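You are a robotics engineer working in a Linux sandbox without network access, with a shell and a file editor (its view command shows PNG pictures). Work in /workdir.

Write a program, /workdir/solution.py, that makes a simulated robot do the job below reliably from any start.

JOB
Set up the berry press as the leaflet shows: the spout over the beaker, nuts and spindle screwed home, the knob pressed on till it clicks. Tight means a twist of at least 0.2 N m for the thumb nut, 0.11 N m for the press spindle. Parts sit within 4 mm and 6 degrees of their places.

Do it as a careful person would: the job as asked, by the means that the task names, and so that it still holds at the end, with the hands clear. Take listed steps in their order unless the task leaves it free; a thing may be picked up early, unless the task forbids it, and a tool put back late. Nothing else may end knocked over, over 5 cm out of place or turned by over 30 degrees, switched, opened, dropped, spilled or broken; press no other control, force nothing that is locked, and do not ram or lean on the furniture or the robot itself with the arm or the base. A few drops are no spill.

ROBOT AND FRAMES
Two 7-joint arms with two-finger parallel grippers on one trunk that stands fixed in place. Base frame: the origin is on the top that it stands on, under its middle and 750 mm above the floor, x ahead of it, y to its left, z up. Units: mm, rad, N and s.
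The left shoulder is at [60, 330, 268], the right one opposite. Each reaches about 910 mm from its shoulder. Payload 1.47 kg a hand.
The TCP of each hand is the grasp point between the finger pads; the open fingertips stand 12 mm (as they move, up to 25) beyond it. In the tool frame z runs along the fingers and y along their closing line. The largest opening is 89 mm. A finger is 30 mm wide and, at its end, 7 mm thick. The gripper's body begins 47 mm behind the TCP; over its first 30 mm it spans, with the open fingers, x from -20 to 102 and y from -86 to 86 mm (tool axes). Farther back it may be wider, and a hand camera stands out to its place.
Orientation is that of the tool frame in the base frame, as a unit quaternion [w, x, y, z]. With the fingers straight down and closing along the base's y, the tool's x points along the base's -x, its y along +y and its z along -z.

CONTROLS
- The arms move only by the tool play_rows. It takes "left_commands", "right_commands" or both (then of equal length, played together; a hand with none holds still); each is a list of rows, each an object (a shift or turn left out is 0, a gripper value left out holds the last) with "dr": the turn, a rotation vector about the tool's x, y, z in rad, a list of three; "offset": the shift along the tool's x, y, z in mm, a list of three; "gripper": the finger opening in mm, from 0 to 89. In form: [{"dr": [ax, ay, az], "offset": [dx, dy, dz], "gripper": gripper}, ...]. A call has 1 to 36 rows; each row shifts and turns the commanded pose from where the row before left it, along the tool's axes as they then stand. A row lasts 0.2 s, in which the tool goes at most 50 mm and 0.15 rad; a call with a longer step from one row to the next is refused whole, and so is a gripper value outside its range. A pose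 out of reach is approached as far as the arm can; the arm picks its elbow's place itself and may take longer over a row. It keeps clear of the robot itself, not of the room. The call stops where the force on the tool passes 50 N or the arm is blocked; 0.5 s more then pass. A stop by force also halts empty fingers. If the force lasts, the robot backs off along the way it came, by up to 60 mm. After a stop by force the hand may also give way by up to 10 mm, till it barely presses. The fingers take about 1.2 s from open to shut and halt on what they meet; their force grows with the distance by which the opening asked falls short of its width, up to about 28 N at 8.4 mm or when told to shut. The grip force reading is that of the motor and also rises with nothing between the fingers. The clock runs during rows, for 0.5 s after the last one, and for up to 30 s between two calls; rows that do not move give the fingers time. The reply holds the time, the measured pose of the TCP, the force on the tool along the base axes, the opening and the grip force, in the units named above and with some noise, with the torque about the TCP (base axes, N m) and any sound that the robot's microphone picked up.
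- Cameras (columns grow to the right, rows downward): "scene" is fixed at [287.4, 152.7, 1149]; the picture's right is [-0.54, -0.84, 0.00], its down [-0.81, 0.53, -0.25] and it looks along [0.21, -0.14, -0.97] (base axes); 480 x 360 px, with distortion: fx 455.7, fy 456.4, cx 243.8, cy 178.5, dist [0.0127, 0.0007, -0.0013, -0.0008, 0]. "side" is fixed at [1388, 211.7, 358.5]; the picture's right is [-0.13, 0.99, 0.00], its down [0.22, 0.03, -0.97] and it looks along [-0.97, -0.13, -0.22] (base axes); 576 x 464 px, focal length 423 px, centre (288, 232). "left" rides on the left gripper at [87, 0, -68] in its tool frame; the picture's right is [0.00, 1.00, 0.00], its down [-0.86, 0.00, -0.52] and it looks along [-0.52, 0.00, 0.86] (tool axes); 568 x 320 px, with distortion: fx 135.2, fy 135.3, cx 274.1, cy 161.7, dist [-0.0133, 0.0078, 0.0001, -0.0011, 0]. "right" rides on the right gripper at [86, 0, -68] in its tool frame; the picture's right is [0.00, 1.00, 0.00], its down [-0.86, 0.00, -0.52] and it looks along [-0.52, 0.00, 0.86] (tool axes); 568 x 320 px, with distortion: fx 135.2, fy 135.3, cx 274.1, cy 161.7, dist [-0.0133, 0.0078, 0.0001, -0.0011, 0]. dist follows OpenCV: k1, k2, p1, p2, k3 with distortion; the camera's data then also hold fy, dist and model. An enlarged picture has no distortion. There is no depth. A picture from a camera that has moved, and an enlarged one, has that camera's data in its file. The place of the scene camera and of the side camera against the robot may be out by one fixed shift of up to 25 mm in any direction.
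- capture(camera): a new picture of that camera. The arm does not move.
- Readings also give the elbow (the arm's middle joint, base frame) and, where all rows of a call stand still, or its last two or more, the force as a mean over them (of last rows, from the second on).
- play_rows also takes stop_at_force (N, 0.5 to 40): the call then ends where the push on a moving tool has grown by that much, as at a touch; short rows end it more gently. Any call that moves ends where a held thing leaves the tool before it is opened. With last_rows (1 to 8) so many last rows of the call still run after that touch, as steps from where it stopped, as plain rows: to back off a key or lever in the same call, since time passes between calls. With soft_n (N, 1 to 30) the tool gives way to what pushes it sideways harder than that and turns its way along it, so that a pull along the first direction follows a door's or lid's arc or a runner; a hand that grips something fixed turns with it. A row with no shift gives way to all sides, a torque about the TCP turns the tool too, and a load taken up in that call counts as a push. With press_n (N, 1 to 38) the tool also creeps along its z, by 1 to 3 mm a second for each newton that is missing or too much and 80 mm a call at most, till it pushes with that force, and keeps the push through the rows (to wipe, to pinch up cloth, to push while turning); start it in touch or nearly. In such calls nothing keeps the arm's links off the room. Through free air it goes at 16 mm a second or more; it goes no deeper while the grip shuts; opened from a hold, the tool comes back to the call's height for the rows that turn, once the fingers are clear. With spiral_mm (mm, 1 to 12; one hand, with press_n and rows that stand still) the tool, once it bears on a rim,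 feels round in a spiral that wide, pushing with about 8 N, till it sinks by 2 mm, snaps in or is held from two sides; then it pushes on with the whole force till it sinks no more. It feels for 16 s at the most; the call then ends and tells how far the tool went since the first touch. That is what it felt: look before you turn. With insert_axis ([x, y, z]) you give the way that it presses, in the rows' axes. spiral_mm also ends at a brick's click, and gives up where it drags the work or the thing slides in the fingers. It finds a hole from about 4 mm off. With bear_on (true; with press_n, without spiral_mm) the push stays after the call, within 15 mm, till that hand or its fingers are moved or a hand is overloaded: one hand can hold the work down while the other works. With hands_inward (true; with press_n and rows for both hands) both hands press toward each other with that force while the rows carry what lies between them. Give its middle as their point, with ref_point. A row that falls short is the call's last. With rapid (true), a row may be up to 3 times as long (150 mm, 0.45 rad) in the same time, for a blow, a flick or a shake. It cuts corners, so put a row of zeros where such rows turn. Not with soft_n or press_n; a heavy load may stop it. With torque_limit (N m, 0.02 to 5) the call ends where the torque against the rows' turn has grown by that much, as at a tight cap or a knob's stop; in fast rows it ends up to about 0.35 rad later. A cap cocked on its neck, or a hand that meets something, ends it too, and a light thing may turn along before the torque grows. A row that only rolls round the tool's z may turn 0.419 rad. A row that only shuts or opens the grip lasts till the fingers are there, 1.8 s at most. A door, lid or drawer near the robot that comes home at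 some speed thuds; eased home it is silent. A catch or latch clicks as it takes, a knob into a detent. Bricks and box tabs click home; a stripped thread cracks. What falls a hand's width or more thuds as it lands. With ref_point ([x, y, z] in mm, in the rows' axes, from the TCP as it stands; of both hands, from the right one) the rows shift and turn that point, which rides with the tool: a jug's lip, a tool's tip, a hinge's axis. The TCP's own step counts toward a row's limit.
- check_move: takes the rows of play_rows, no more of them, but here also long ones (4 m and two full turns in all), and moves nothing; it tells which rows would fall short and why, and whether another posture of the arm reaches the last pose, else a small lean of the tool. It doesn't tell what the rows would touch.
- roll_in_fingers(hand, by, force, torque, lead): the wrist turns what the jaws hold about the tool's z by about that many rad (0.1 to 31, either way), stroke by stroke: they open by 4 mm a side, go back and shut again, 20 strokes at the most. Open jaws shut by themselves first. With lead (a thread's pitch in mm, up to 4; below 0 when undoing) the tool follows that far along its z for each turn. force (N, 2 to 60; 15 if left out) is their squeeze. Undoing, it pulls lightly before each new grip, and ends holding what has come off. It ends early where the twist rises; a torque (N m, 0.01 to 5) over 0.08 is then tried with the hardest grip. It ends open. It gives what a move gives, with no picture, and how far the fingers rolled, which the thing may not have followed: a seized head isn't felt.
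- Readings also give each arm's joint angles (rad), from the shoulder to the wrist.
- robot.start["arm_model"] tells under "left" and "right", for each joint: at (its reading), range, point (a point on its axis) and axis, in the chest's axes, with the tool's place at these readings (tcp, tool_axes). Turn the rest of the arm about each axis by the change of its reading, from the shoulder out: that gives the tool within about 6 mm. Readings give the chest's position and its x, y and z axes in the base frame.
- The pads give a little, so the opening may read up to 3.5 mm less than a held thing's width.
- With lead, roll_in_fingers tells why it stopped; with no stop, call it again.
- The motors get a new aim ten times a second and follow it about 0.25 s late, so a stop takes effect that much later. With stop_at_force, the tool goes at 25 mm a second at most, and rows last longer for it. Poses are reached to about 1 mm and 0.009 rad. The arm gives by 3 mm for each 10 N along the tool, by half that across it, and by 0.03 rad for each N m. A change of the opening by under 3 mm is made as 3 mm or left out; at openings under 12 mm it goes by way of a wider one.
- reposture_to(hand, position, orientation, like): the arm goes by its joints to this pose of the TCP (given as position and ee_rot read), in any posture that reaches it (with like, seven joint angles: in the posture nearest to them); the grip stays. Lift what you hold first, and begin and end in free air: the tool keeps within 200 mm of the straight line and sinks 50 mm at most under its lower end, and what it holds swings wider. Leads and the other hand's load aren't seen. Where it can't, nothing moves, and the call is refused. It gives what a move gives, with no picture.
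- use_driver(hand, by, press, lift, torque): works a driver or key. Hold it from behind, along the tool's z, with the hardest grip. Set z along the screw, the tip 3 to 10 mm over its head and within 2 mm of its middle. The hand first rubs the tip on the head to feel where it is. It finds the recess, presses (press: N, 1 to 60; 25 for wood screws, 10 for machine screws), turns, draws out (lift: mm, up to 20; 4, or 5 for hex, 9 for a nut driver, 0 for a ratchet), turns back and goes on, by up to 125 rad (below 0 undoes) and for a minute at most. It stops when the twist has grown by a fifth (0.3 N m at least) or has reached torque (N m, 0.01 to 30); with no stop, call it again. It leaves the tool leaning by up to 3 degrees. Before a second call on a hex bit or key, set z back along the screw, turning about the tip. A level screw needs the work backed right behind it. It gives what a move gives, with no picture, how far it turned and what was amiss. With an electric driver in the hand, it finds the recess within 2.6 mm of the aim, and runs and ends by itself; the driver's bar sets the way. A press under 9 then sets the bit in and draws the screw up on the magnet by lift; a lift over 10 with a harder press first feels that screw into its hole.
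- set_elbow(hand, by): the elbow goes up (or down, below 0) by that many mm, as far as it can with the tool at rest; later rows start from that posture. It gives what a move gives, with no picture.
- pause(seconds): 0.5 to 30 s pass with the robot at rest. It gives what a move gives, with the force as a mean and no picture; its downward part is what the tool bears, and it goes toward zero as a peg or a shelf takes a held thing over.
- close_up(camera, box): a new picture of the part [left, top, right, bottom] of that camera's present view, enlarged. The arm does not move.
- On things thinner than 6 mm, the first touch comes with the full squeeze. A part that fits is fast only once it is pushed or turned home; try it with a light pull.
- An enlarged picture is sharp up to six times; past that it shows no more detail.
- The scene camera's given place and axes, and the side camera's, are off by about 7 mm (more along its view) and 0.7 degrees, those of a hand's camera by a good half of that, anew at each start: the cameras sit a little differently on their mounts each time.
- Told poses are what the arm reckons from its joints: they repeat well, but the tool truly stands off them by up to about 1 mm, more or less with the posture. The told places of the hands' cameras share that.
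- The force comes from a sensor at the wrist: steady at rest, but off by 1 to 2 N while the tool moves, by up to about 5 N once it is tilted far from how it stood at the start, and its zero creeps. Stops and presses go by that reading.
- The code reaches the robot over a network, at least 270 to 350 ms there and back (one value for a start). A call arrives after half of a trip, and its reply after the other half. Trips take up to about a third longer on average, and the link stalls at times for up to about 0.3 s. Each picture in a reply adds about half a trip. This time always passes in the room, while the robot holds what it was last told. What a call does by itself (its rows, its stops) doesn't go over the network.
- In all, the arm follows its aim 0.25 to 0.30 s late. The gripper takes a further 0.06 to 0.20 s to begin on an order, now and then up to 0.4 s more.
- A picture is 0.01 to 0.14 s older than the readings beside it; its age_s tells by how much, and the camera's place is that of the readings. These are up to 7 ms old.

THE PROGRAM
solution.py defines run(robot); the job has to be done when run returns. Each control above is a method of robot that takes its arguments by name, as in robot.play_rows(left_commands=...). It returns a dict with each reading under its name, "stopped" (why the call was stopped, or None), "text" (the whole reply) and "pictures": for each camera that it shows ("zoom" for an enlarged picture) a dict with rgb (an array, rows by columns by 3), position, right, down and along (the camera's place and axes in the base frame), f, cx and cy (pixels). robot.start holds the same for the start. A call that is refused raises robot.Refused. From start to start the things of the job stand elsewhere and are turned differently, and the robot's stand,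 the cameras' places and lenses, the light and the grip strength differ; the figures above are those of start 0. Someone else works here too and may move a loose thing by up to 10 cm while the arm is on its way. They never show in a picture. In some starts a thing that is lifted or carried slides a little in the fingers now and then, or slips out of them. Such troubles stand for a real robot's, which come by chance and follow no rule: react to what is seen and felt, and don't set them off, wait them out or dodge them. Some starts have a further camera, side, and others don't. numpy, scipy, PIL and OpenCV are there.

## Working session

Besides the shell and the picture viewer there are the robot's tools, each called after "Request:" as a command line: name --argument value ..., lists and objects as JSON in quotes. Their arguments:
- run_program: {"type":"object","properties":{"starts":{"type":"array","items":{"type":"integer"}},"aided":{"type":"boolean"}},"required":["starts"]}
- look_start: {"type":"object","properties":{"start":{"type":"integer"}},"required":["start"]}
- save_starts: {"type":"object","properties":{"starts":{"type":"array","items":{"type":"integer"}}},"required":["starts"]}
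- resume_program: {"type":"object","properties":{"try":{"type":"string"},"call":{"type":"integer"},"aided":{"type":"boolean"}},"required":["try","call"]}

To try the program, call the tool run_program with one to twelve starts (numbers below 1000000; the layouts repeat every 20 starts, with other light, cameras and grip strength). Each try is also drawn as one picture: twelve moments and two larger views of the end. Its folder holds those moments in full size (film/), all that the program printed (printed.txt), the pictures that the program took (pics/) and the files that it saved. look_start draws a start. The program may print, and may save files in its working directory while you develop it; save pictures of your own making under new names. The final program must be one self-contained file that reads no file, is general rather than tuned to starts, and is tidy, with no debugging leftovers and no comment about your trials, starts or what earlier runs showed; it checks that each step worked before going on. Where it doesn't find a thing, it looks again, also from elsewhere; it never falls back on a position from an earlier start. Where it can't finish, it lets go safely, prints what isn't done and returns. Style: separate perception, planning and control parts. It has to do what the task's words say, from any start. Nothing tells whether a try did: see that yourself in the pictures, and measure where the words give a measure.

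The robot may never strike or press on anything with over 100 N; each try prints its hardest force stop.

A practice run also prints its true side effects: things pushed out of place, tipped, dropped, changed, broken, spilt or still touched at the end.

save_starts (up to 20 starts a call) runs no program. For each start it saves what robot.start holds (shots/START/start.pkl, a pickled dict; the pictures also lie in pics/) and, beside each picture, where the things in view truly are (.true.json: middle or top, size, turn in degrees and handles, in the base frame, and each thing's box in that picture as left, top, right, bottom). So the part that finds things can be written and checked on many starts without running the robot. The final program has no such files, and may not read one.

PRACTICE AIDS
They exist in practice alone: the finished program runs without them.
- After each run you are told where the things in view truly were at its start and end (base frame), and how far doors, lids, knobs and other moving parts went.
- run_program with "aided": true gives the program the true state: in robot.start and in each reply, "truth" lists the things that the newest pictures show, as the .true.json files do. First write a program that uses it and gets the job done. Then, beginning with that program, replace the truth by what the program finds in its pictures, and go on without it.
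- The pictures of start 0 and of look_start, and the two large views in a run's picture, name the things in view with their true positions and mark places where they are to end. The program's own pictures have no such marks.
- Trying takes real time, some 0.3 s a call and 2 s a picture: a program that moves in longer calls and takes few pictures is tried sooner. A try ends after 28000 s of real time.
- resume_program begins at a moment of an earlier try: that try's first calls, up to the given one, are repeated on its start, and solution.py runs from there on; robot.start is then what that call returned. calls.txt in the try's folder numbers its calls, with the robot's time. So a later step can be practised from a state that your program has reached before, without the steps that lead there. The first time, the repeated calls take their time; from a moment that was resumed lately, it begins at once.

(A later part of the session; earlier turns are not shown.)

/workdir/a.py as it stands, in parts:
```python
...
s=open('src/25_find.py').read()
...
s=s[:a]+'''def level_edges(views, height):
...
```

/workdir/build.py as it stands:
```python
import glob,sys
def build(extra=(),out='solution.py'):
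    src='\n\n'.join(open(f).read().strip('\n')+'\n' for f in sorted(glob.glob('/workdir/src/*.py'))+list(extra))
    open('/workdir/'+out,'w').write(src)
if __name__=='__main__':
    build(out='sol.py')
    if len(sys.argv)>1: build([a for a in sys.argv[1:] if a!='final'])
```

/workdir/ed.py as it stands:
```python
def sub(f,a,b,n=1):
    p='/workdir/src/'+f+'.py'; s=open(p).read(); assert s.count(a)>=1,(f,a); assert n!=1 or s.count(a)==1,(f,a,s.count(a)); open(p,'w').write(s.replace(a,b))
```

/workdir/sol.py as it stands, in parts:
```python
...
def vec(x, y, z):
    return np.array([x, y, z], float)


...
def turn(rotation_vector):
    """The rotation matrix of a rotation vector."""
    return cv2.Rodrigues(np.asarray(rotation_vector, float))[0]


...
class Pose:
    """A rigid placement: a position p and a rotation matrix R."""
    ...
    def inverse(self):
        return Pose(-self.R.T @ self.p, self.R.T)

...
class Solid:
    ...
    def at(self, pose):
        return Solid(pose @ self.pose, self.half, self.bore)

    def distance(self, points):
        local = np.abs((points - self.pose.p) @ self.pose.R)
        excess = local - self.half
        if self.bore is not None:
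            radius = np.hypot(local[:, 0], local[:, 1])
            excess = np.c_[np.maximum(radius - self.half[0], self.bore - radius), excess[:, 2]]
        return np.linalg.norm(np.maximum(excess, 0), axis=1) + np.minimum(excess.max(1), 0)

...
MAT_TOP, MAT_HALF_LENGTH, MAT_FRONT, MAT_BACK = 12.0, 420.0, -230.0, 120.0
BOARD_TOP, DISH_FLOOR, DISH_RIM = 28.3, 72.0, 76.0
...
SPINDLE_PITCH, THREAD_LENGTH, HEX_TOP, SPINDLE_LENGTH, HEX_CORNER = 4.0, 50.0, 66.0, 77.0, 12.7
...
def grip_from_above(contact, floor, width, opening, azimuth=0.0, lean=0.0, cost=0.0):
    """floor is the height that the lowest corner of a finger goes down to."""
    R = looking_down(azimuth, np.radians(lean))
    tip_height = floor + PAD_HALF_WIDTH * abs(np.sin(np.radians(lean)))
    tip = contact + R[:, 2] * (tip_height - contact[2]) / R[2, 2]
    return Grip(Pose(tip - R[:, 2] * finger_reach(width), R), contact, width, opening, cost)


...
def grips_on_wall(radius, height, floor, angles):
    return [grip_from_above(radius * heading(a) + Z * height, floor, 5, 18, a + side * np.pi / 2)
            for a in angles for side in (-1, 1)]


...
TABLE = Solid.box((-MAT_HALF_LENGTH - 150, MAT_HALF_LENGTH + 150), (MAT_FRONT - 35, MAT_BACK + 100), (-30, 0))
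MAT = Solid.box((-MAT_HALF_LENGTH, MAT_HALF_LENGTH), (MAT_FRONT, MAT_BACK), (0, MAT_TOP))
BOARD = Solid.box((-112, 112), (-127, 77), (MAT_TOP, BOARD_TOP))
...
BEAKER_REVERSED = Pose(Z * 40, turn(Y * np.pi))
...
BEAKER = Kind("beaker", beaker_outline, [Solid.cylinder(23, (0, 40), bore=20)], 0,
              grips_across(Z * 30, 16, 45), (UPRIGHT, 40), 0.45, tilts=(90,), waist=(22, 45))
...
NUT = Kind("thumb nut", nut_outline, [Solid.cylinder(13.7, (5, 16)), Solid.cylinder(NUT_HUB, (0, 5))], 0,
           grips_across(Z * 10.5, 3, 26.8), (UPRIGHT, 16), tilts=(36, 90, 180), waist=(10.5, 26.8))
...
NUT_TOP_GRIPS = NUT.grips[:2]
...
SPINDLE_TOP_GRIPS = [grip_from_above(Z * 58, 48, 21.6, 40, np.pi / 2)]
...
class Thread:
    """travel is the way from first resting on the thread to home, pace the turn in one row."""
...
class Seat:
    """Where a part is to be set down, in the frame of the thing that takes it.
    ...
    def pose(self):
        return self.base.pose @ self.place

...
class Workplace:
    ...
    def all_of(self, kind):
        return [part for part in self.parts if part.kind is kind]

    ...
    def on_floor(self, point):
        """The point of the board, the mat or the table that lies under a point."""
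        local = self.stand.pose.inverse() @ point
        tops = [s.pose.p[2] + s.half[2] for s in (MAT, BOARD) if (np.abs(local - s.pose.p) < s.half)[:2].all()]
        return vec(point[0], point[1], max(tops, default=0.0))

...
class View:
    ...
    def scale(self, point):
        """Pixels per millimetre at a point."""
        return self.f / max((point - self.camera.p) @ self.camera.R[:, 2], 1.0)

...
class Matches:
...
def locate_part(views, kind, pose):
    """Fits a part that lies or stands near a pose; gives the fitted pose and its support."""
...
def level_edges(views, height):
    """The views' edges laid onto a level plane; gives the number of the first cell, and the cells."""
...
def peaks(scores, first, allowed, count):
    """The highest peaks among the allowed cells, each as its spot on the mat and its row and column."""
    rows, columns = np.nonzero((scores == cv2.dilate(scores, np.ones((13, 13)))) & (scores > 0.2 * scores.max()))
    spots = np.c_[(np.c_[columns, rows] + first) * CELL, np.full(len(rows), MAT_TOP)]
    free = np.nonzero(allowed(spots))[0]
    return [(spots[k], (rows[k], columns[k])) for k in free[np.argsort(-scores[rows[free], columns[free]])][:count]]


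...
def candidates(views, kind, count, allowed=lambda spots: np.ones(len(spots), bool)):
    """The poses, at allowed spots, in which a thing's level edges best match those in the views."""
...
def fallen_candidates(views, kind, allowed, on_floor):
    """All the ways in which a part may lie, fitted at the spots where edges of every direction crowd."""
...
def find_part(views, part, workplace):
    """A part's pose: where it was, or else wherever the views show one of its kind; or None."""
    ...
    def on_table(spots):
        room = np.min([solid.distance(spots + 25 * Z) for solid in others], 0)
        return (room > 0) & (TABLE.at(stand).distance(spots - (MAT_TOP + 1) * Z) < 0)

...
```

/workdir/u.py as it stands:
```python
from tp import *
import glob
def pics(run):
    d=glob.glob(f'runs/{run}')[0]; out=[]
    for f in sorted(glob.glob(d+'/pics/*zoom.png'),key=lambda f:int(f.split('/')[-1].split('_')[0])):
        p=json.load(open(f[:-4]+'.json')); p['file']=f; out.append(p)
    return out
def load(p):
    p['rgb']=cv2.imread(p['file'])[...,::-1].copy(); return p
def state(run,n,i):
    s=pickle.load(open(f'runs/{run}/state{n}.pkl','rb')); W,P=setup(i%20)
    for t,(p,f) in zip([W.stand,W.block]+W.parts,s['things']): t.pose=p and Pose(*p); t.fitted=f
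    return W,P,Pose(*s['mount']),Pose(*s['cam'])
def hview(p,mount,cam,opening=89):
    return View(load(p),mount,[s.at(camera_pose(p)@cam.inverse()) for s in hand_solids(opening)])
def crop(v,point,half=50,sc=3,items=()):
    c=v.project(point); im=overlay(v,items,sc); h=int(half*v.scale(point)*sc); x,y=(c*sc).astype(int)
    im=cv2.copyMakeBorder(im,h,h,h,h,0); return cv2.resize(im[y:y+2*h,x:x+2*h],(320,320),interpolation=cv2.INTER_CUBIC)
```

```bash
cd /workdir && awk '/thumb nut: in place/{p=1} !p' runs/031_start97/printed.txt | cut -c1-175 | grep -v "look\|hand s\|seat d\|real"; cat src/15_shapes.py
```

```text
survey missing: [] stand [396.2  70.5   0. ] block [169.6  65.   12.1] mount [0.2 0.2 3.2] t 40.1
> beaker t40  at[559.6  -9.5  11.8] w45/60 lean0 cost 0.0+0.2+1.1
  lower True d[ 0.3 -0.5 -0.3] F[-0.3  0.1  0.5] w45.6
beaker: in place
> pan t118  at[222.6 -60.7  11.4] w5/18 lean0 cost 0.0+0.1+4.6
  lower True d[ 0.4 -0.3 -0.8] F[-3.9  3.3 12.4] w4.9
pan: in place
> basket t164  at[ 235.3 -274.4   11.4] w5/18 lean0 cost 0.0+0.0+0.2
   HEARD thud t 188.3
basket: a move was cut short: stopped (left hand): the held thing left the tool; the commanded pose is now the measured one
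  RECOVER t 188.3 tcp [411.5   1.3 358.6] w 0.0 was [ 234.9 -275.1   11. ]
  STANDMOTION d[-0.1 -0.3  0. ] -0.05
  SEARCHED (array([ 371. , -120. ,   11.6]), 'err[-4.  -3.  -9.4] tilt0.0/14') TRUE [([375.0, -117.0, 51.0], 14)]
> basket t214  at[ 371.  -120.    11.6] w5/18 lean0 cost 0.0+0.0+0.2
basket: a move was cut short: stopped in row 8 (left hand): the held thing left the tool; the commanded pose is now the measured one
  RECOVER t 232.3 tcp [ 336.2 -143.   161. ] w 0.0 was [ 372.9 -122.6   11.4]
  STANDMOTION d[-0.2  0.1  0. ] -0.00
  SEARCHED (array([ 348.7, -134.7,   11. ]), 'err[ 0.6 -0.7 -1. ] tilt0.1/0') TRUE [([348.0, -134.0, 42.0], 0)]
> basket t247  at[ 348.7 -134.7   11. ] w5/18 lean0 cost 0.0+0.0+0.2
  lower True d[-0.5  0.4 -2.7] F[-0.6  0.1 -2.1] w4.3
basket: in place
> plate t294  at[766.6 236.4  11.8] w22/37 lean15 cost 1.2+0.5+1.1
  lower True d[-0.2  0.1  0.1] F[-0.4 -0.1 -1.2] w21.6
plate: in place
> beam t345  at[523.  322.3  12. ] w39/54 lean15 cost 1.2+0.3+0.4
beam: a move was cut short: stopped in row 9 (left hand): the held thing left the tool; the commanded pose is now the measured one
  RECOVER t 363.4 tcp [527.8 320.5 127.1] w 11.6 was [522.9 323.2  11.7]
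  STANDMOTION d[-0.2 -0.1  0. ] -0.03
  SEARCHED (array([523.7, 323.6,  11.6]), 'err[-0.3 -0.4 -0.4] y0.2 tilt0.1/0') TRUE [([524.0, 324.0, 19.0], 0)]
> beam t381  at[523.7 323.6  11.6] w26/41 lean0 cost 3.0+0.3+0.4
   ENTER stop d[-0.2  0.5 18.9]
   ENTER stop d[-0.8  0.5 27.2]
   ENTER stop d[-0.5  0.1  3.4]
  lower True d[0.4 1.7 3.4] F[-0.2  0.2 -1.4] w25.7
beam: in place
> thumb nut t445  at[499.4 -63.9  11.5] w27/42 lean0 cost 0.0+0.2+1.0
  lower True d[-1.  -0.1  1.5] F[-0.4 -0.3 -0.3] w27.5
thumb nut: it isn't in the fingers
  RECOVER t 493.9 tcp [458.8 132.7 211.2] w 7.3 was [459.  133.6 183.8]
  STANDMOTION d[-0.1 -0.1  0. ] 0.04
  SEARCHED (array([624.8, 336.4,  11.8]), 'err[-0.2 -0.6 -0.2] tilt0.0/0') TRUE [([625.0, 337.0, 20.0], 0), ([407.0, 272.0, 8.0], 180)]
> thumb nut t513  at[624.8 336.4  11.8] w27/42 lean0 cost 0.0+2.3+1.2
  lower True d[-0.8 -0.6 -0.4] F[-0.7 -0.1  0.6] w25.7
   roll 3.82 z202.7 F[-0.7  0.5  0.4] T-0.04 w27.3 the amount asked; th
   roll 0.01 z203.2 F[-0.5 -0.4  0.7] T0.35 w27.3 
# ======================================================================================
# Geometry: outlines.  An outline is a function of the eye's place in a thing's own frame
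# that gives the points and tangents of the edges seen from there.
# ======================================================================================

MAT_TOP, MAT_HALF_LENGTH, MAT_FRONT, MAT_BACK = 12.0, 420.0, -230.0, 120.0
BOARD_TOP, DISH_FLOOR, DISH_RIM = 28.3, 72.0, 76.0
POST_OFFSET, POST_RADIUS, POST_SHOULDER, STUD_TOP = 88.0, 7.5, 161.6, 189.0
RECESS = vec(0, -94.6, 24.0)
BLOCK_PLACE, BLOCK_HEIGHT = vec(170, 65, MAT_TOP), 22.0
SPOUT_HEIGHT, SPOUT_RADIUS = 13.3, 4.2
BEAM_THICKNESS, NUT_HUB, KNOB_HUB, KNOB_HEIGHT = 14.0, 7.0, 10.0, 26.0
SPINDLE_PITCH, THREAD_LENGTH, HEX_TOP, SPINDLE_LENGTH, HEX_CORNER = 4.0, 50.0, 66.0, 77.0, 12.7


def curves(*pieces):
    return np.vstack([p[0] for p in pieces]), np.vstack([p[1] for p in pieces])


def only(piece, keep):
    return piece[0][keep], piece[1][keep]


def arc(centre, radius, count, middle=0.0, half=np.pi):
    angles = middle + half * ((np.arange(count) + 0.5) / count * 2 - 1)
    cos, sin = np.cos(angles), np.sin(angles)
    return centre + radius * np.c_[cos, sin, 0 * cos], np.c_[-sin, cos, 0 * cos]


def segment(a, b, count):
    shares = (np.arange(count)[:, None] + 0.5) / count
    return a + shares * (b - a), np.tile(unit(b - a), (count, 1))


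def polygon(corners, count):
    return curves(*[segment(a, b, count) for a, b in zip(corners, np.roll(corners, -1, 0))])


def facing(eye, contour):
    """The part of a level, anticlockwise contour whose wall faces the eye."""
    points, tangents = contour
    return only(contour, ((eye - points) * np.cross(tangents, Z)).sum(1) > 0)


def prism(eye, contour, bottom, top):
    """The upper and lower edges of a level contour drawn out from bottom to top."""
    upper, lower = (contour[0] + Z * top, contour[1]), (contour[0] + Z * bottom, contour[1])
    return curves(upper if eye[2] > top else facing(eye, upper), lower if eye[2] < bottom else facing(eye, lower))


def flanks(eye, a, b, radius, count):
    """The two silhouette lines of the cylinder from a to b."""
    axis = unit(b - a)
    out = eye - a - axis * ((eye - a) @ axis)
    lean = radius / max(np.linalg.norm(out), 1e-6)
    if lean >= 0.9:
        return np.zeros((0, 3)), np.zeros((0, 3))
    offsets = [radius * (lean * unit(out) + side * np.sqrt(1 - lean ** 2) * np.cross(axis, unit(out)))
               for side in (-1, 1)]
    return curves(*[segment(a + o, b + o, count) for o in offsets])


def drum(eye, radius, bottom, top, count):
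    return curves(prism(eye, arc(0 * Z, radius, count), bottom, top),
                  flanks(eye, Z * bottom, Z * top, radius, max(int(count * (top - bottom) / radius / 9), 2)))


def both_ends(radius, length, count):
    return curves(arc(0 * Z, radius, count), arc(Z * length, radius, count))


def outside(eye, piece, *solids):
    """A piece of an outline without what the solids hide."""
    return only(piece, ~hidden_by(solids, eye, piece[0]))


def placed(outline, pose):
    """The outline of a thing that stands at a pose in another frame."""
    def in_frame(eye):
        points, tangents = outline(pose.inverse() @ eye)
        return pose @ points, tangents @ pose.R.T
    return in_frame


def stud_outline(eye):
    """A post's upper end; the origin is on the table under it."""
    shoulder = outside(eye, arc(Z * POST_SHOULDER, POST_RADIUS, 16), Solid.cylinder(4, (POST_SHOULDER, STUD_TOP)))
    return curves(shoulder, arc(Z * STUD_TOP, 3.0, 8),
                  flanks(eye, Z * 100, Z * 160, POST_RADIUS, 10), flanks(eye, Z * 168, Z * 186, 4.0, 6))


def studs_outline(eye):
    return curves(*[placed(stud_outline, Pose(X * x))(eye) for x in (-POST_OFFSET, POST_OFFSET)])


def dish_outline(eye):
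    return curves(arc(Z * DISH_RIM, 67, 60), arc(Z * DISH_RIM, 63.1, 60))


def board_outline(eye):
    z = BOARD_TOP
    edges = curves(segment(vec(-100, -127, z), vec(100, -127, z), 24), segment(vec(-100, 77, z), vec(100, 77, z), 24),
                   segment(vec(-112, -115, z), vec(-112, 65, z), 20), segment(vec(112, -115, z), vec(112, 65, z), 20),
                   arc(vec(0, RECESS[1], z), 24.1, 36))
    return outside(eye, edges, Solid.cylinder(70, (DISH_RIM - 12, DISH_RIM)))


def stand_outline(eye):
    """The bare stand: origin on the table under its spindle axis, posts along x, recess at -y."""
    return curves(board_outline(eye), dish_outline(eye), studs_outline(eye))


def block_outline(eye):
    square = polygon(20.0 * np.array([[1, 1, 0], [-1, 1, 0], [-1, -1, 0], [1, -1, 0]]), 12)
    return curves(prism(eye, square, 0, BLOCK_HEIGHT), arc(Z * BLOCK_HEIGHT, 7.35, 24))


def beaker_outline(eye):
    """It is clear, so the inner edges of its mouth and of its floor show from every side."""
    return curves(drum(eye, 23, 0, 40, 48), arc(Z * 40, 20, 48), arc(Z * 4, 20, 48))


def pan_outline(eye):
    """The spout points along -y."""
    spout = flanks(eye, vec(0, -63, SPOUT_HEIGHT), vec(0, -91, SPOUT_HEIGHT), SPOUT_RADIUS, 20)
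    return curves(drum(eye, 62, 0, 24, 72), arc(Z * 24, 59, 72), outside(eye, spout, Solid.cylinder(62, (0, 24))))


def basket_outline(eye):
    return curves(drum(eye, 45, 3, 60, 64), arc(Z * 60, 42, 64))


def plate_outline(eye):
    disc = outside(eye, drum(eye, 40.5, 0, 5, 72), Solid.cylinder(11.5, (5, 35.7)))
    boss = curves(arc(Z * 35.7, 11, 20), flanks(eye, Z * 13, Z * 35, 11, 6))
    return curves(disc, outside(eye, boss, Solid.cylinder(40.5, (0, 5))))


def beam_outline(eye):
    """The beam lies along x."""
    angles = np.linspace(0.9, np.pi - 0.9, 12)
    boss = (np.c_[35.7 * np.cos(angles), 19.7 * np.sin(angles), 0 * angles],
            np.array([unit(vec(-35.7 * np.sin(a), 19.7 * np.cos(a), 0)) for a in angles]))
    half = curves(arc(X * POST_OFFSET, 12.7, 14, 0, np.pi / 2), segment(vec(86, 13, 0), vec(30, 13, 0), 14), boss,
                  segment(vec(-30, 13, 0), vec(-86, 13, 0), 14))
    holes = [arc(vec(x, 0, BEAM_THICKNESS), r, 16) for x, r in ((-POST_OFFSET, 4.4), (0, 7.1), (POST_OFFSET, 4.4))]
    return curves(prism(eye, curves(half, (-half[0], -half[1])), 0, BEAM_THICKNESS), *holes)


def nut_outline(eye):
    wheel = outside(eye, drum(eye, 13.85, 5, 16, 42), Solid.cylinder(NUT_HUB, (0, 4.9)))
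    hub = outside(eye, drum(eye, NUT_HUB, 0, 5, 21), Solid.cylinder(14, (5.1, 16)))
    return curves(wheel, hub, outside(eye, both_ends(4.2, 16, 18), Solid.cylinder(NUT_HUB, (0.1, 15.9))))


def knob_outline(eye):
    """One of the six lobes points along x."""
    star = curves(*[arc(19 * heading(a), 8.5, 12, a, 1.45) for a in all_round(6)])
    body = [Solid.cylinder(8.2, (11.7, 25.7), *19 * heading(a)[:2]) for a in all_round(6)]
    body += [Solid.cylinder(18, (11.7, 25.7)), Solid.cylinder(KNOB_HUB - 0.3, (0.3, 11.4))]
    edges = curves(prism(eye, star, 11.4, KNOB_HEIGHT), drum(eye, KNOB_HUB, 0, 11.4, 24), arc(0 * Z, 5.2, 16))
    return outside(eye, edges, *body)


def spindle_outline(eye):
    """The origin is at the thread's tip, z runs to the pin, and a corner of the hexagon points along x."""
    corners = np.array([HEX_CORNER * heading(a) for a in all_round(6)])
    lit = ((eye - corners) * (corners + np.roll(corners, -1, 0))).sum(1) > 0
    ridges = [segment(c + Z * THREAD_LENGTH, c + Z * HEX_TOP, 5) for c in corners[lit | np.roll(lit, 1)]]
    head = curves(prism(eye, polygon(corners, 6), THREAD_LENGTH, HEX_TOP), *ridges)
    shading = [flanks(eye, Z * 2, Z * (THREAD_LENGTH - 2), radius, 12) for radius in (2.0, 5.3)]
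    ends = curves(*shading, facing(eye, arc(Z * 0.5, 5.2, 12)),
                  flanks(eye, Z * HEX_TOP, Z * (SPINDLE_LENGTH - 1), 5, 5),
                  prism(eye, arc(0 * Z, 4.2, 14), SPINDLE_LENGTH, SPINDLE_LENGTH))
    pin, thread = Solid.cylinder(5, (HEX_TOP, SPINDLE_LENGTH)), Solid.cylinder(6, (0, THREAD_LENGTH))
    return curves(outside(eye, head, pin, thread),
                  outside(eye, ends, Solid.cylinder(HEX_CORNER - 1, (THREAD_LENGTH, HEX_TOP))))
```

```bash
cd /workdir && grep -n "grips_on_wall(59" runs/026_start61/solution.py; awk '/^> thumb nut t445/{p=1} /^> thumb nut t513/{p=0} p' runs/031_start97/printed.txt | cut -c1-170; awk '$1>440 && $1<500' runs/031_start97/stops.txt | cut -c1-200; awk '$2>460 && $2<496' runs/031_start97/calls.txt | tr '\n' ';'; echo; grep -h -B0 "lower" runs/0{2[0-8],31}_start*/printed.txt | grep "w2[5-8]\." | grep True | awk -F'[][]' '{split($2,a," "); print a[3]}' | sort -n | tr '\n' ' '; cut -d' ' -f8- runs/031_start*/stops.txt | sed 's/row [0-9]*//; s/[0-9.]\+/N/g' | sort | uniq -c
```

```text
512:           1, grips_on_wall(59.6, 17, 10, np.radians(np.arange(-60, 241, 15))), (UPRIGHT, 24))
> thumb nut t445  at[499.4 -63.9  11.5] w27/42 lean0 cost 0.0+0.2+1.0
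  look thumb nut s0.93 d[ 0.1  0.5 -0.2] err[ 0.5  0.6 -0.8] tilt0.0/0
  look thumb nut s0.90 d[ 0.1 -0.4  0.3] err[ 0.4  0.4 -0.5] tilt0.5/0
  hand s0.90 d[ 0. -0. -0.] [-0. -0.  0.] err[ 0.6  0.5 -1.2] tilt0.1/0
  seat d[-0.1  0.3  0.6] 0.21
  lower True d[-1.  -0.1  1.5] F[-0.4 -0.3 -0.3] w27.5
thumb nut: it isn't in the fingers
  RECOVER t 493.9 tcp [458.8 132.7 211.2] w 7.3 was [459.  133.6 183.8]
  STANDMOTION d[-0.1 -0.1  0. ] 0.04
  SEARCHED (array([624.8, 336.4,  11.8]), 'err[-0.2 -0.6 -0.2] tilt0.0/0') TRUE [([625.0, 337.0, 20.0], 0), ([407.0, 272.0, 8.0], 180)]
482.9 [458.7, 133.7, 213.3] [-0.4, -0.3, -0.3] stopped in row 3 (left hand): the force on the tool changed by as much as was asked; the commanded pose now lies on the row's line, as far along as the t
215 460.6 s play_rows;216 460.9 s close_up;217 463.9 s play_rows;218 467.0 s play_rows;219 469.6 s reposture_to;220 471.0 s play_rows;221 474.4 s play_rows;222 474.8 s close_up;223 476.6 s play_rows;224 478.7 s play_rows;225 481.6 s play_rows;226 482.9 s play_rows;227 485.9 s play_rows;228 487.3 s play_rows;229 488.4 s play_rows;230 492.1 s play_rows;231 493.9 s play_rows;232 495.6 s play_rows;
-2.5 -1.6 -1.6 -1.5 -1.5 -1.4 -1.3 -1.3 -1.3 -1.2 -1.2 -1.2 -1.2 -1.2 -1.2 -1.2 -1.2 -1.2 -1.1 -1.1 -1.1 -1.1 -1.1 -1.1 -1. -1. -1. -1. -0.9 -0.9 -0.9 -0.8 -0.8 -0.8 -0.8 -0.7 -0.7 -0.6 -0.6 -0.6 -0.6 -0.6 -0.6 -0.5 -0.5 -0.5 -0.4 -0.2 -0.1 0.2 0.3 0.4 0.4 0.5 1.5 1.6 2.4 2.6 3.4       1 stopped (left hand): the held thing left the tool; the commanded pose is now the measured one
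      9 stopped in  (left hand): it sank and bears again, or is held from two sides; the commanded pose is now the measured one
     87 stopped in  (left hand): the force on the tool changed by as much as was asked; the commanded pose now lies on the row's line, as far along as the tool got
      6 stopped in  (left hand): the held thing left the tool; the commanded pose is now the measured one
     14 stopped in  (left hand): the torque grew by the amount asked; the commanded pose is now the measured one
```

```bash
cd /workdir && cat dv.py | head -40; cat > t9.py <<'EOF'
from u import *
run='031_start92'; W,P,mount,cam=state(run,6,92)
ps=pics(run); 
T=[(int(l.split()[0]),float(l.split()[1]),l.split()[3]) for l in open(f'runs/{run}/calls.txt')]
cl=[t for t in T if t[2]=='close_up']; print(len(cl),len(ps))
for p,c in zip(ps,cl):
    if c[1]>518: print(p['file'].split('/')[-1],c[1],np.round(p['position']),round(p['f']))
EOF
python3 t9.py
```

```text
"""drawing helpers on top of sol.py"""
from sol import *
from vis import loadpic,tile
np.set_printoptions(precision=2, suppress=True, linewidth=200)
def overlay(view,items,sc=1):
    im=cv2.resize(np.clip((view.tone/16)**2-4,0,255).astype(np.uint8)[...,::-1],None,fx=sc,fy=sc,interpolation=cv2.INTER_CUBIC)
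    for outline,pose in items:
        for p in view.project(pose@placed_outline(outline,pose,view)[0]):
            cv2.circle(im,tuple(np.round(((p+.5)*sc-.5)*16).astype(int)),12,(0,255,0),-1,cv2.LINE_AA,4)
    return im
def ps(p): return f'{p.p} {np.degrees(turn_of(p.R))}'
128 128
264_zoom.png 528.2 [ 561. -203.  148.] 613
269_zoom.png 535.8 [ 560. -201.  107.] 593
276_zoom.png 548.2 [459.  17. 419.] 302
278_zoom.png 551.2 [ 537. -182.  399.] 282
280_zoom.png 557.2 [ 498. -209.  399.] 778
285_zoom.png 567.3 [ 522. -228.  148.] 606
289_zoom.png 575.2 [ 524. -230.  108.] 596
295_zoom.png 589.8 [396.  68. 306.] 466
305_zoom.png 610.3 [396.  68. 306.] 472
315_zoom.png 631.0 [397.  67. 306.] 472
337_zoom.png 680.0 [459.  18. 419.] 300
339_zoom.png 683.8 [ 497. -210.  398.] 264
341_zoom.png 689.9 [ 496. -208.  398.] 792
346_zoom.png 700.5 [ 520. -226.  149.] 768
351_zoom.png 710.1 [459.  17. 419.] 300
353_zoom.png 714.0 [ 495. -208.  398.] 264
355_zoom.png 721.5 [ 496. -208.  398.] 792
359_zoom.png 731.8 [ 481. -249.  148.] 622
364_zoom.png 739.5 [ 482. -251.  108.] 596
370_zoom.png 755.3 [357.  92. 305.] 472
381_zoom.png 779.3 [358.  90. 307.] 477
391_zoom.png 801.6 [357.  91. 307.] 472
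406_zoom.png 831.7 [459.  17. 418.] 300
408_zoom.png 834.7 [373. -36. 421.] 174
410_zoom.png 842.9 [503. -38. 398.] 342
411_zoom.png 843.4 [503. -38. 398.] 597
413_zoom.png 846.6 [ 298. -241.  398.] 341
414_zoom.png 847.2 [ 298. -241.  398.] 597
416_zoom.png 851.0 [709. 165. 398.] 341
417_zoom.png 851.5 [709. 165. 398.] 597
420_zoom.png 871.7 [265. -62. 398.] 341
421_zoom.png 872.3 [265. -62. 398.] 597
423_zoom.png 875.3 [ 165. -201.  399.] 344
424_zoom.png 875.9 [ 165. -201.  399.] 597
426_zoom.png 881.0 [529. 201. 399.] 341
427_zoom.png 881.5 [529. 201. 399.] 597
429_zoom.png 883.9 [671. 300. 398.] 341
430_zoom.png 884.5 [670. 300. 398.] 597
432_zoom.png 887.7 [557. -10. 398.] 341
433_zoom.png 888.3 [557. -10. 398.] 597
435_zoom.png 898.9 [ 119. -320.  398.] 779
437_zoom.png 906.0 [ 300. -345.  398.] 344
438_zoom.png 906.5 [ 300. -345.  398.] 597
440_zoom.png 909.0 [ 448. -196.  399.] 341
441_zoom.png 909.5 [ 448. -197.  399.] 602
443_zoom.png 912.6 [662.  13. 398.] 341
444_zoom.png 913.1 [662.  13. 399.] 598
446_zoom.png 915.2 [737. 172. 398.] 356
447_zoom.png 915.8 [737. 172. 398.] 535
450_zoom.png 919.9 [ 167. -209.  399.] 341
451_zoom.png 920.5 [ 167. -209.  399.] 597
453_zoom.png 922.7 [316. -62. 398.] 341
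454_zoom.png 923.3 [316. -62. 398.] 597
456_zoom.png 926.7 [529. 149. 398.] 341
457_zoom.png 927.2 [529. 149. 398.] 597
459_zoom.png 929.5 [678. 296. 399.] 341
460_zoom.png 930.1 [678. 296. 399.] 602
462_zoom.png 962.6 [503. -38. 399.] 341
463_zoom.png 963.2 [503. -38. 399.] 602
465_zoom.png 965.5 [ 296. -243.  399.] 341
466_zoom.png 966.1 [ 297. -242.  398.] 597
469_zoom.png 969.1 [709. 166. 399.] 341
470_zoom.png 969.6 [709. 166. 399.] 602
472_zoom.png 994.5 [265. -61. 399.] 341
473_zoom.png 995.0 [265. -61. 399.] 602
475_zoom.png 997.9 [ 165. -201.  398.] 344
476_zoom.png 998.5 [ 165. -201.  398.] 589
478_zoom.png 1003.6 [530. 201. 398.] 341
479_zoom.png 1004.2 [530. 201. 398.] 597
481_zoom.png 1006.7 [672. 300. 398.] 341
482_zoom.png 1007.3 [671. 299. 398.] 597
484_zoom.png 1010.5 [557. -10. 398.] 341
485_zoom.png 1011.0 [557. -10. 398.] 597
488_zoom.png 1021.9 [ 300. -343.  398.] 341
489_zoom.png 1022.6 [ 301. -342.  398.] 597
491_zoom.png 1025.8 [ 449. -197.  398.] 341
492_zoom.png 1026.4 [ 449. -197.  398.] 597
494_zoom.png 1028.7 [662.  14. 398.] 341
495_zoom.png 1029.3 [662.  13. 398.] 597
497_zoom.png 1031.4 [738. 173. 399.] 359
498_zoom.png 1032.0 [738. 173. 398.] 537
500_zoom.png 1036.0 [ 167. -209.  398.] 341
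501_zoom.png 1036.5 [ 167. -209.  398.] 597
503_zoom.png 1039.5 [315. -62. 399.] 341
504_zoom.png 1040.1 [315. -62. 399.] 598
506_zoom.png 1042.8 [528. 149. 398.] 341
507_zoom.png 1043.3 [528. 149. 398.] 597
509_zoom.png 1045.8 [678. 297. 399.] 341
510_zoom.png 1046.4 [678. 297. 399.] 602
```

```bash
cd /workdir && cat > t9.py <<'EOF'
from u import *
run='031_start92'; W,P,mount,cam=state(run,6,92)
ps={int(p['file'].split('/')[-1][:3]):p for p in pics(run)}
REV=Pose(Z*16,turn(Y*np.pi)); ims=[]
for n,spot in ((264,(499,-140,12)),(278,(460,-166,12)),(280,(460,-166,12)),(285,(460,-166,12)),(408,(410,-86,28.3)),(410,(410,-86,28.3)),(411,(410,-86,28.3)),(440,(410,-86,28.3))):
    v=hview(ps[n],mount,cam,42); f=Pose(np.array(spot,float))
    a,sa=locate_part([v],NUT,f); b,sb=locate_part([v],NUT,f@REV); print(n,round(sa,2),round(sb,2),(a.p-f.p),(b.p-(f@REV).p),v.scale(f.p))
    ims.append(np.vstack([crop(v,f.p+8*Z,28,3),crop(v,f.p+8*Z,28,3,[(nut_outline,b)])]))
cv2.imwrite('tmp/a.png',cv2.resize(np.hstack(ims),None,fx=.7,fy=.7))
EOF
python3 t9.py
```

```text
264 0.87 0.49 [-0.3  -0.18 -0.42] [-2.19  1.71  0.14] 3.7491637459798564
278 0.91 0.86 [ 1.66  0.56 -0.03] [ 0.69 -0.08 -0.07] 0.7720053533312374
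280 0.95 0.93 [ 0.6  -0.24 -0.02] [ 0.29  0.03 -0.11] 2.146119852900324
285 0.52 0.73 [ 2.19 -3.46 -0.01] [ 0.33 -0.18 -0.43] 3.710478799702625
408 0.87 0.76 [-0.01 -0.08 -0.06] [ 0.81 -1.   -0.04] 0.5677409016986681
410 0.86 0.86 [ 1.11  0.38 -0.04] [ 0.04  0.03 -0.08] 1.0261117565940463
411 0.0 0.0 [0. 0. 0.] [0. 0. 0.] 1.7891159258545013Traceback (most recent call last):
  File "/workdir/t9.py", line 8, in <module>
    ims.append(np.vstack([crop(v,f.p+8*Z,28,3),crop(v,f.p+8*Z,28,3,[(nut_outline,b)])]))
                          ~~~~^^^^^^^^^^^^^^^^
  File "/workdir/u.py", line 18, in crop
    im=cv2.copyMakeBorder(im,h,h,h,h,0); return cv2.resize(im[y:y+2*h,x:x+2*h],(320,320),interpolation=cv2.INTER_CUBIC)
                                                ~~~~~~~~~~^^^^^^^^^^^^^^^^^^^^^^^^^^^^^^^^^^^^^^^^^^^^^^^^^^^^^^^^^^^^^
cv2.error: OpenCV(4.12.0) /io/opencv/modules/imgproc/src/resize.cpp:4208: error: (-215:Assertion failed) !ssize.empty() in function 'resize'
```

View /workdir/tmp/a.png

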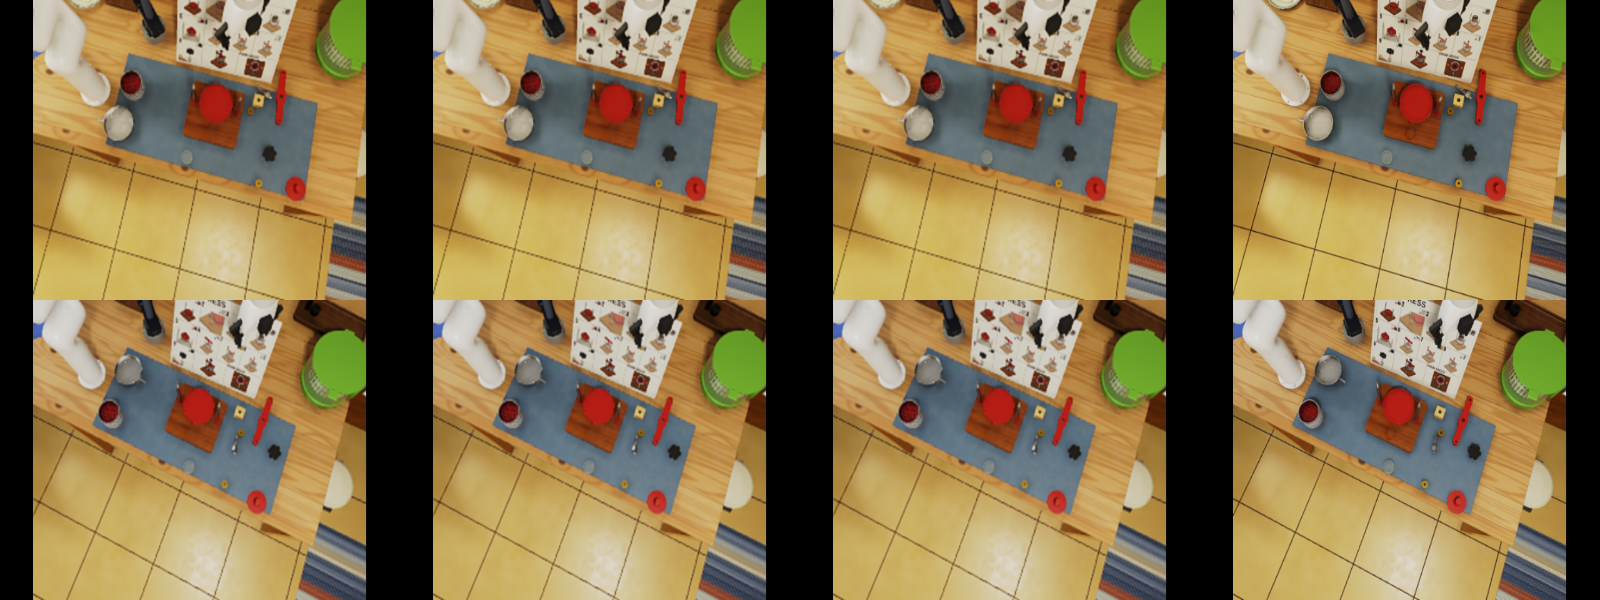

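```bash
cd /workdir && python3 - <<'EOF'
from ed import sub
sub('17_things','grips_on_wall(59.6, 16, 6.5,','grips_on_wall(59.6, 17, 10.5,')
sub('17_things','''BEAKER_REVERSED = Pose(Z * 40, turn(Y * np.pi))
''','')
sub('17_things','''    def tipped(self, tilt):
''','''    @property
    def reversal(self):
        """The motion that turns it end for end on the spot."""
        return Pose(Z * max(solid.pose.p[2] + solid.half[2] for solid in self.solids), turn(Y * np.pi))

    def tipped(self, tilt):
''')
sub('17_things','''    def on_floor(self, point):
        """The point of the board, the mat or the table that lies under a point."""
        local = self.stand.pose.inverse() @ point
        tops = [s.pose.p[2] + s.half[2] for s in (MAT, BOARD) if (np.abs(local - s.pose.p) < s.half)[:2].all()]
        return vec(point[0], point[1], max(tops, default=0.0))
''','''    def on_floor(self, points):
        """The points of the board, the mat or the table that lie under the given ones."""
        local = self.stand.pose.inverse() @ points
        tops = [top * (np.abs(local - solid.pose.p) < solid.half)[..., :2].all(-1, keepdims=True)
                for solid, top in ((MAT, MAT_TOP), (BOARD, BOARD_TOP))]
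        return points * [1, 1, 0] + Z * np.max(tops, 0)
''')
sub('17_things','''SPINDLE_TOP_GRIPS = [grip_from_above(Z * 58, 48, 21.6, 40, np.pi / 2)]



''','''SPINDLE_TOP_GRIPS = [grip_from_above(Z * 58, 48, 21.6, 40, np.pi / 2)]


''')
sub('25_find','''def peaks(scores, first, allowed, count):
    """The highest peaks among the allowed cells, each as its spot on the mat and its row and column."""''','''def peaks(scores, first, allowed, count, floor=MAT_TOP):
    """The highest peaks among the allowed cells, each as its spot on the floor and its row and column."""''')
sub('25_find','np.full(len(rows), MAT_TOP)]','np.full(len(rows), floor)]')
sub('25_find','''allowed=lambda spots: np.ones(len(spots), bool)):
    """The poses, at allowed spots, in which a thing's level edges best match those in the views."""
    rest, level = kind.rest
    first, edges = level_edges(views, MAT_TOP + level)''','''allowed=lambda spots: np.ones(len(spots), bool), floor=MAT_TOP):
    """The poses, at allowed spots of a floor, in which a thing's level edges best match those in the views."""
    rest, level = kind.rest
    first, edges = level_edges(views, floor + level)''')
sub('25_find','peaks(scores, first, allowed, count):\n        pose','peaks(scores, first, allowed, count, floor):\n        pose')
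sub('25_find','''        room = np.min([solid.distance(spots + 25 * Z) for solid in others], 0)
        return (room > 0) & (TABLE.at(stand).distance(spots - (MAT_TOP + 1) * Z) < 0)
''','''        room = np.min([solid.distance(workplace.on_floor(spots) + 8 * Z) for solid in others], 0)
        return (room > 0) & (TABLE.at(stand).distance(spots * [1, 1, 0] - Z) < 0)

    def on_own_floor(spots):
        return on_table(spots) & (workplace.on_floor(spots)[:, 2] == spots[:, 2])
''')
sub('25_find','''        else:
            poses = list(candidates(views, kind, 4, on_mat))
            if part.handled and kind.tilts:
                poses += fallen_candidates(views, kind, on_table, workplace.on_floor)
''','''        elif part.handled and kind.tilts:
            poses = [pose for floor in (MAT_TOP, BOARD_TOP, 0.0) for pose in candidates(views, kind, 2, on_own_floor, floor)]
            poses += fallen_candidates(views, kind, on_table, workplace.on_floor)
        else:
            poses = candidates(views, kind, 4, on_mat)
''')
sub('50_scout','''        Only from this near and from one side can the beaker's mouth be told from its floor.
''','''        Only from this near and from one side does it show which way round a small part has fallen.
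''')
sub('50_scout','''        if part.kind is BEAKER and part.handled and not keep_turn:
            sightings.append(locate_part([view], BEAKER, part.pose @ BEAKER_REVERSED))
''','''        if part.handled and 90 in part.kind.tilts and not keep_turn:
            sightings.append(locate_part([view], part.kind, part.pose @ part.kind.reversal))
''')
sub('30_plan','''Seat(beam, Pose((x, 0, 22.4)), 5, NUT_TOP_GRIPS, thread=Thread(1.25, 8.2, 0.3, 0.4))''','''Seat(beam, Pose((x, 0, 21.6)), 5.8, NUT_TOP_GRIPS, thread=Thread(1.25, 7.4, 0.3, 0.4))''')
sub('30_plan','''Seat(beam, Pose(Z * 8.4), 5.6, SPINDLE_TOP_GRIPS, thread=Thread(SPINDLE_PITCH, 14.5, 0.18, 0.15),''','''Seat(beam, Pose(Z * 8.7), 5.3, SPINDLE_TOP_GRIPS, thread=Thread(SPINDLE_PITCH, 14.8, 0.18, 0.15),''')
EOF
python3 build.py; cat > t9.py <<'EOF'
from u import *
import sol
def test(run,groups,spot,nutpose):
    W,P,mount,cam=state(run,6,int(run.split('start')[1]))
    ps={int(p['file'].split('/')[-1][:3]):p for p in pics(run)}
    part=W.all_of(NUT)[1]; part.handled=True
    for g in groups:
        part.pose=None; t=time.time()
        r=find_part([hview(ps[n],mount,cam,42) for n in g],part,W)
        print(g,r and (r.p,np.degrees(r.tilt).round()),spot,round(time.time()-t,1))
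test('031_start92',[(408,),(410,411,413,414,416,417),(420,421,423,424,426,427,429,430,432,433),(462,463,465,466,469,470)],(410,-86,28),None)
test('031_start92',[(278,),(280,)],(460,-166,12),None)
run='031_start97'
T=[(int(l.split()[0]),float(l.split()[1]),l.split()[3]) for l in open(f'runs/{run}/calls.txt')]
print([(p['file'].split('/')[-1][:3],c[1]) for p,c in zip(pics(run),[t for t in T if t[2]=='close_up']) if 680<c[1]<802])
EOF
python3 t9.py
```

```text
(408,) (array([410.03, -86.22,  28.24]), np.float64(0.0)) (410, -86, 28) 5.8
(410, 411, 413, 414, 416, 417) (array([411.23, -85.73,  28.22]), np.float64(0.0)) (410, -86, 28) 6.6
(420, 421, 423, 424, 426, 427, 429, 430, 432, 433) (array([ 113.7 , -263.79,   13.72]), np.float64(90.0)) (410, -86, 28) 5.2
(462, 463, 465, 466, 469, 470) (array([411.21, -85.77,  28.19]), np.float64(0.0)) (410, -86, 28) 4.8
(278,) (array([ 461.64, -165.47,   11.97]), np.float64(0.0)) (460, -166, 12) 3.0
(280,) (array([ 460.6 , -166.24,   11.98]), np.float64(0.0)) (460, -166, 12) 1.1
[('353', 680.5), ('358', 688.0), ('360', 690.8), ('361', 691.3), ('363', 694.4), ('364', 694.9), ('366', 698.4), ('367', 698.9), ('369', 716.0), ('371', 716.5), ('373', 718.6), ('374', 719.1), ('376', 724.1), ('377', 724.6), ('379', 726.8), ('380', 727.3), ('382', 729.6), ('383', 730.1), ('385', 735.2), ('386', 735.7), ('388', 738.1), ('389', 738.8), ('391', 741.8), ('392', 742.3), ('394', 744.9), ('395', 745.4), ('397', 749.3), ('398', 749.8), ('400', 752.7), ('401', 753.1), ('404', 755.5), ('405', 756.0), ('407', 758.3), ('408', 758.9), ('410', 792.0), ('415', 801.2)]
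```

```bash
cd /workdir && cat > t9.py <<'EOF'
from u import *
run='031_start97'; W,P,mount,cam=state(run,6,97)
ps={int(p['file'].split('/')[-1][:3]):p for p in pics(run)}
part=W.all_of(NUT)[1]; part.handled=True
for g in [(360,361,363,364,366,367),(369,371,373,374,376,377,379,380,382,383),(410,)]:
    part.pose=None
    r=find_part([hview(ps[n],mount,cam,42) for n in g if n in ps],part,W); print(g,r and (r.p,np.degrees(r.tilt).round()))
ims=[]
def show(ps,n,spot,mount,cam):
    v=hview(ps[n],mount,cam,42); f=Pose(np.array(spot,float))
    a,sa=locate_part([v],NUT,f); b,sb=locate_part([v],NUT,f@NUT.reversal); print(n,round(sa,2),round(sb,2),(a.p-f.p),(b.p-(f@NUT.reversal).p),v.scale(f.p))
    ims.append(np.vstack([crop(v,f.p+8*Z,28,3),crop(v,f.p+8*Z,28,3,[(nut_outline,b)])]))
show(ps,415,(407,272,0),mount,cam)
run='031_start92'; W,P,mount,cam=state(run,6,92)
ps={int(p['file'].split('/')[-1][:3]):p for p in pics(run)}
for n,spot in ((264,(499,-140,12)),(285,(460,-166,12)),(346,(458,-164,12)),(359,(458,-164,12))): show(ps,n,spot,mount,cam)
cv2.imwrite('tmp/a.png',np.hstack(ims))
EOF
python3 t9.py
```

```text
(360, 361, 363, 364, 366, 367) None
(369, 371, 373, 374, 376, 377, 379, 380, 382, 383) (array([408.06, 270.74,   0.14]), np.float64(0.0))
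(410,) (array([407.09, 270.74,   0.  ]), np.float64(0.0))
415 0.42 0.65 [ 0.33 -0.61  0.03] [ 0.23 -0.55 -0.13] 3.567715306941353
264 0.87 0.49 [-0.3  -0.18 -0.42] [-2.19  1.71  0.14] 3.7491637459798564
285 0.52 0.73 [ 2.19 -3.46 -0.01] [ 0.33 -0.18 -0.43] 3.710478799702625
346 0.51 0.74 [ 2.02 -3.24 -0.07] [ 0.11 -0.06 -0.41] 4.699764815762151
359 0.54 0.79 [ 0.27 -3.9  -0.13] [ 0.32 -0.42 -0.42] 3.8172875573208382
```

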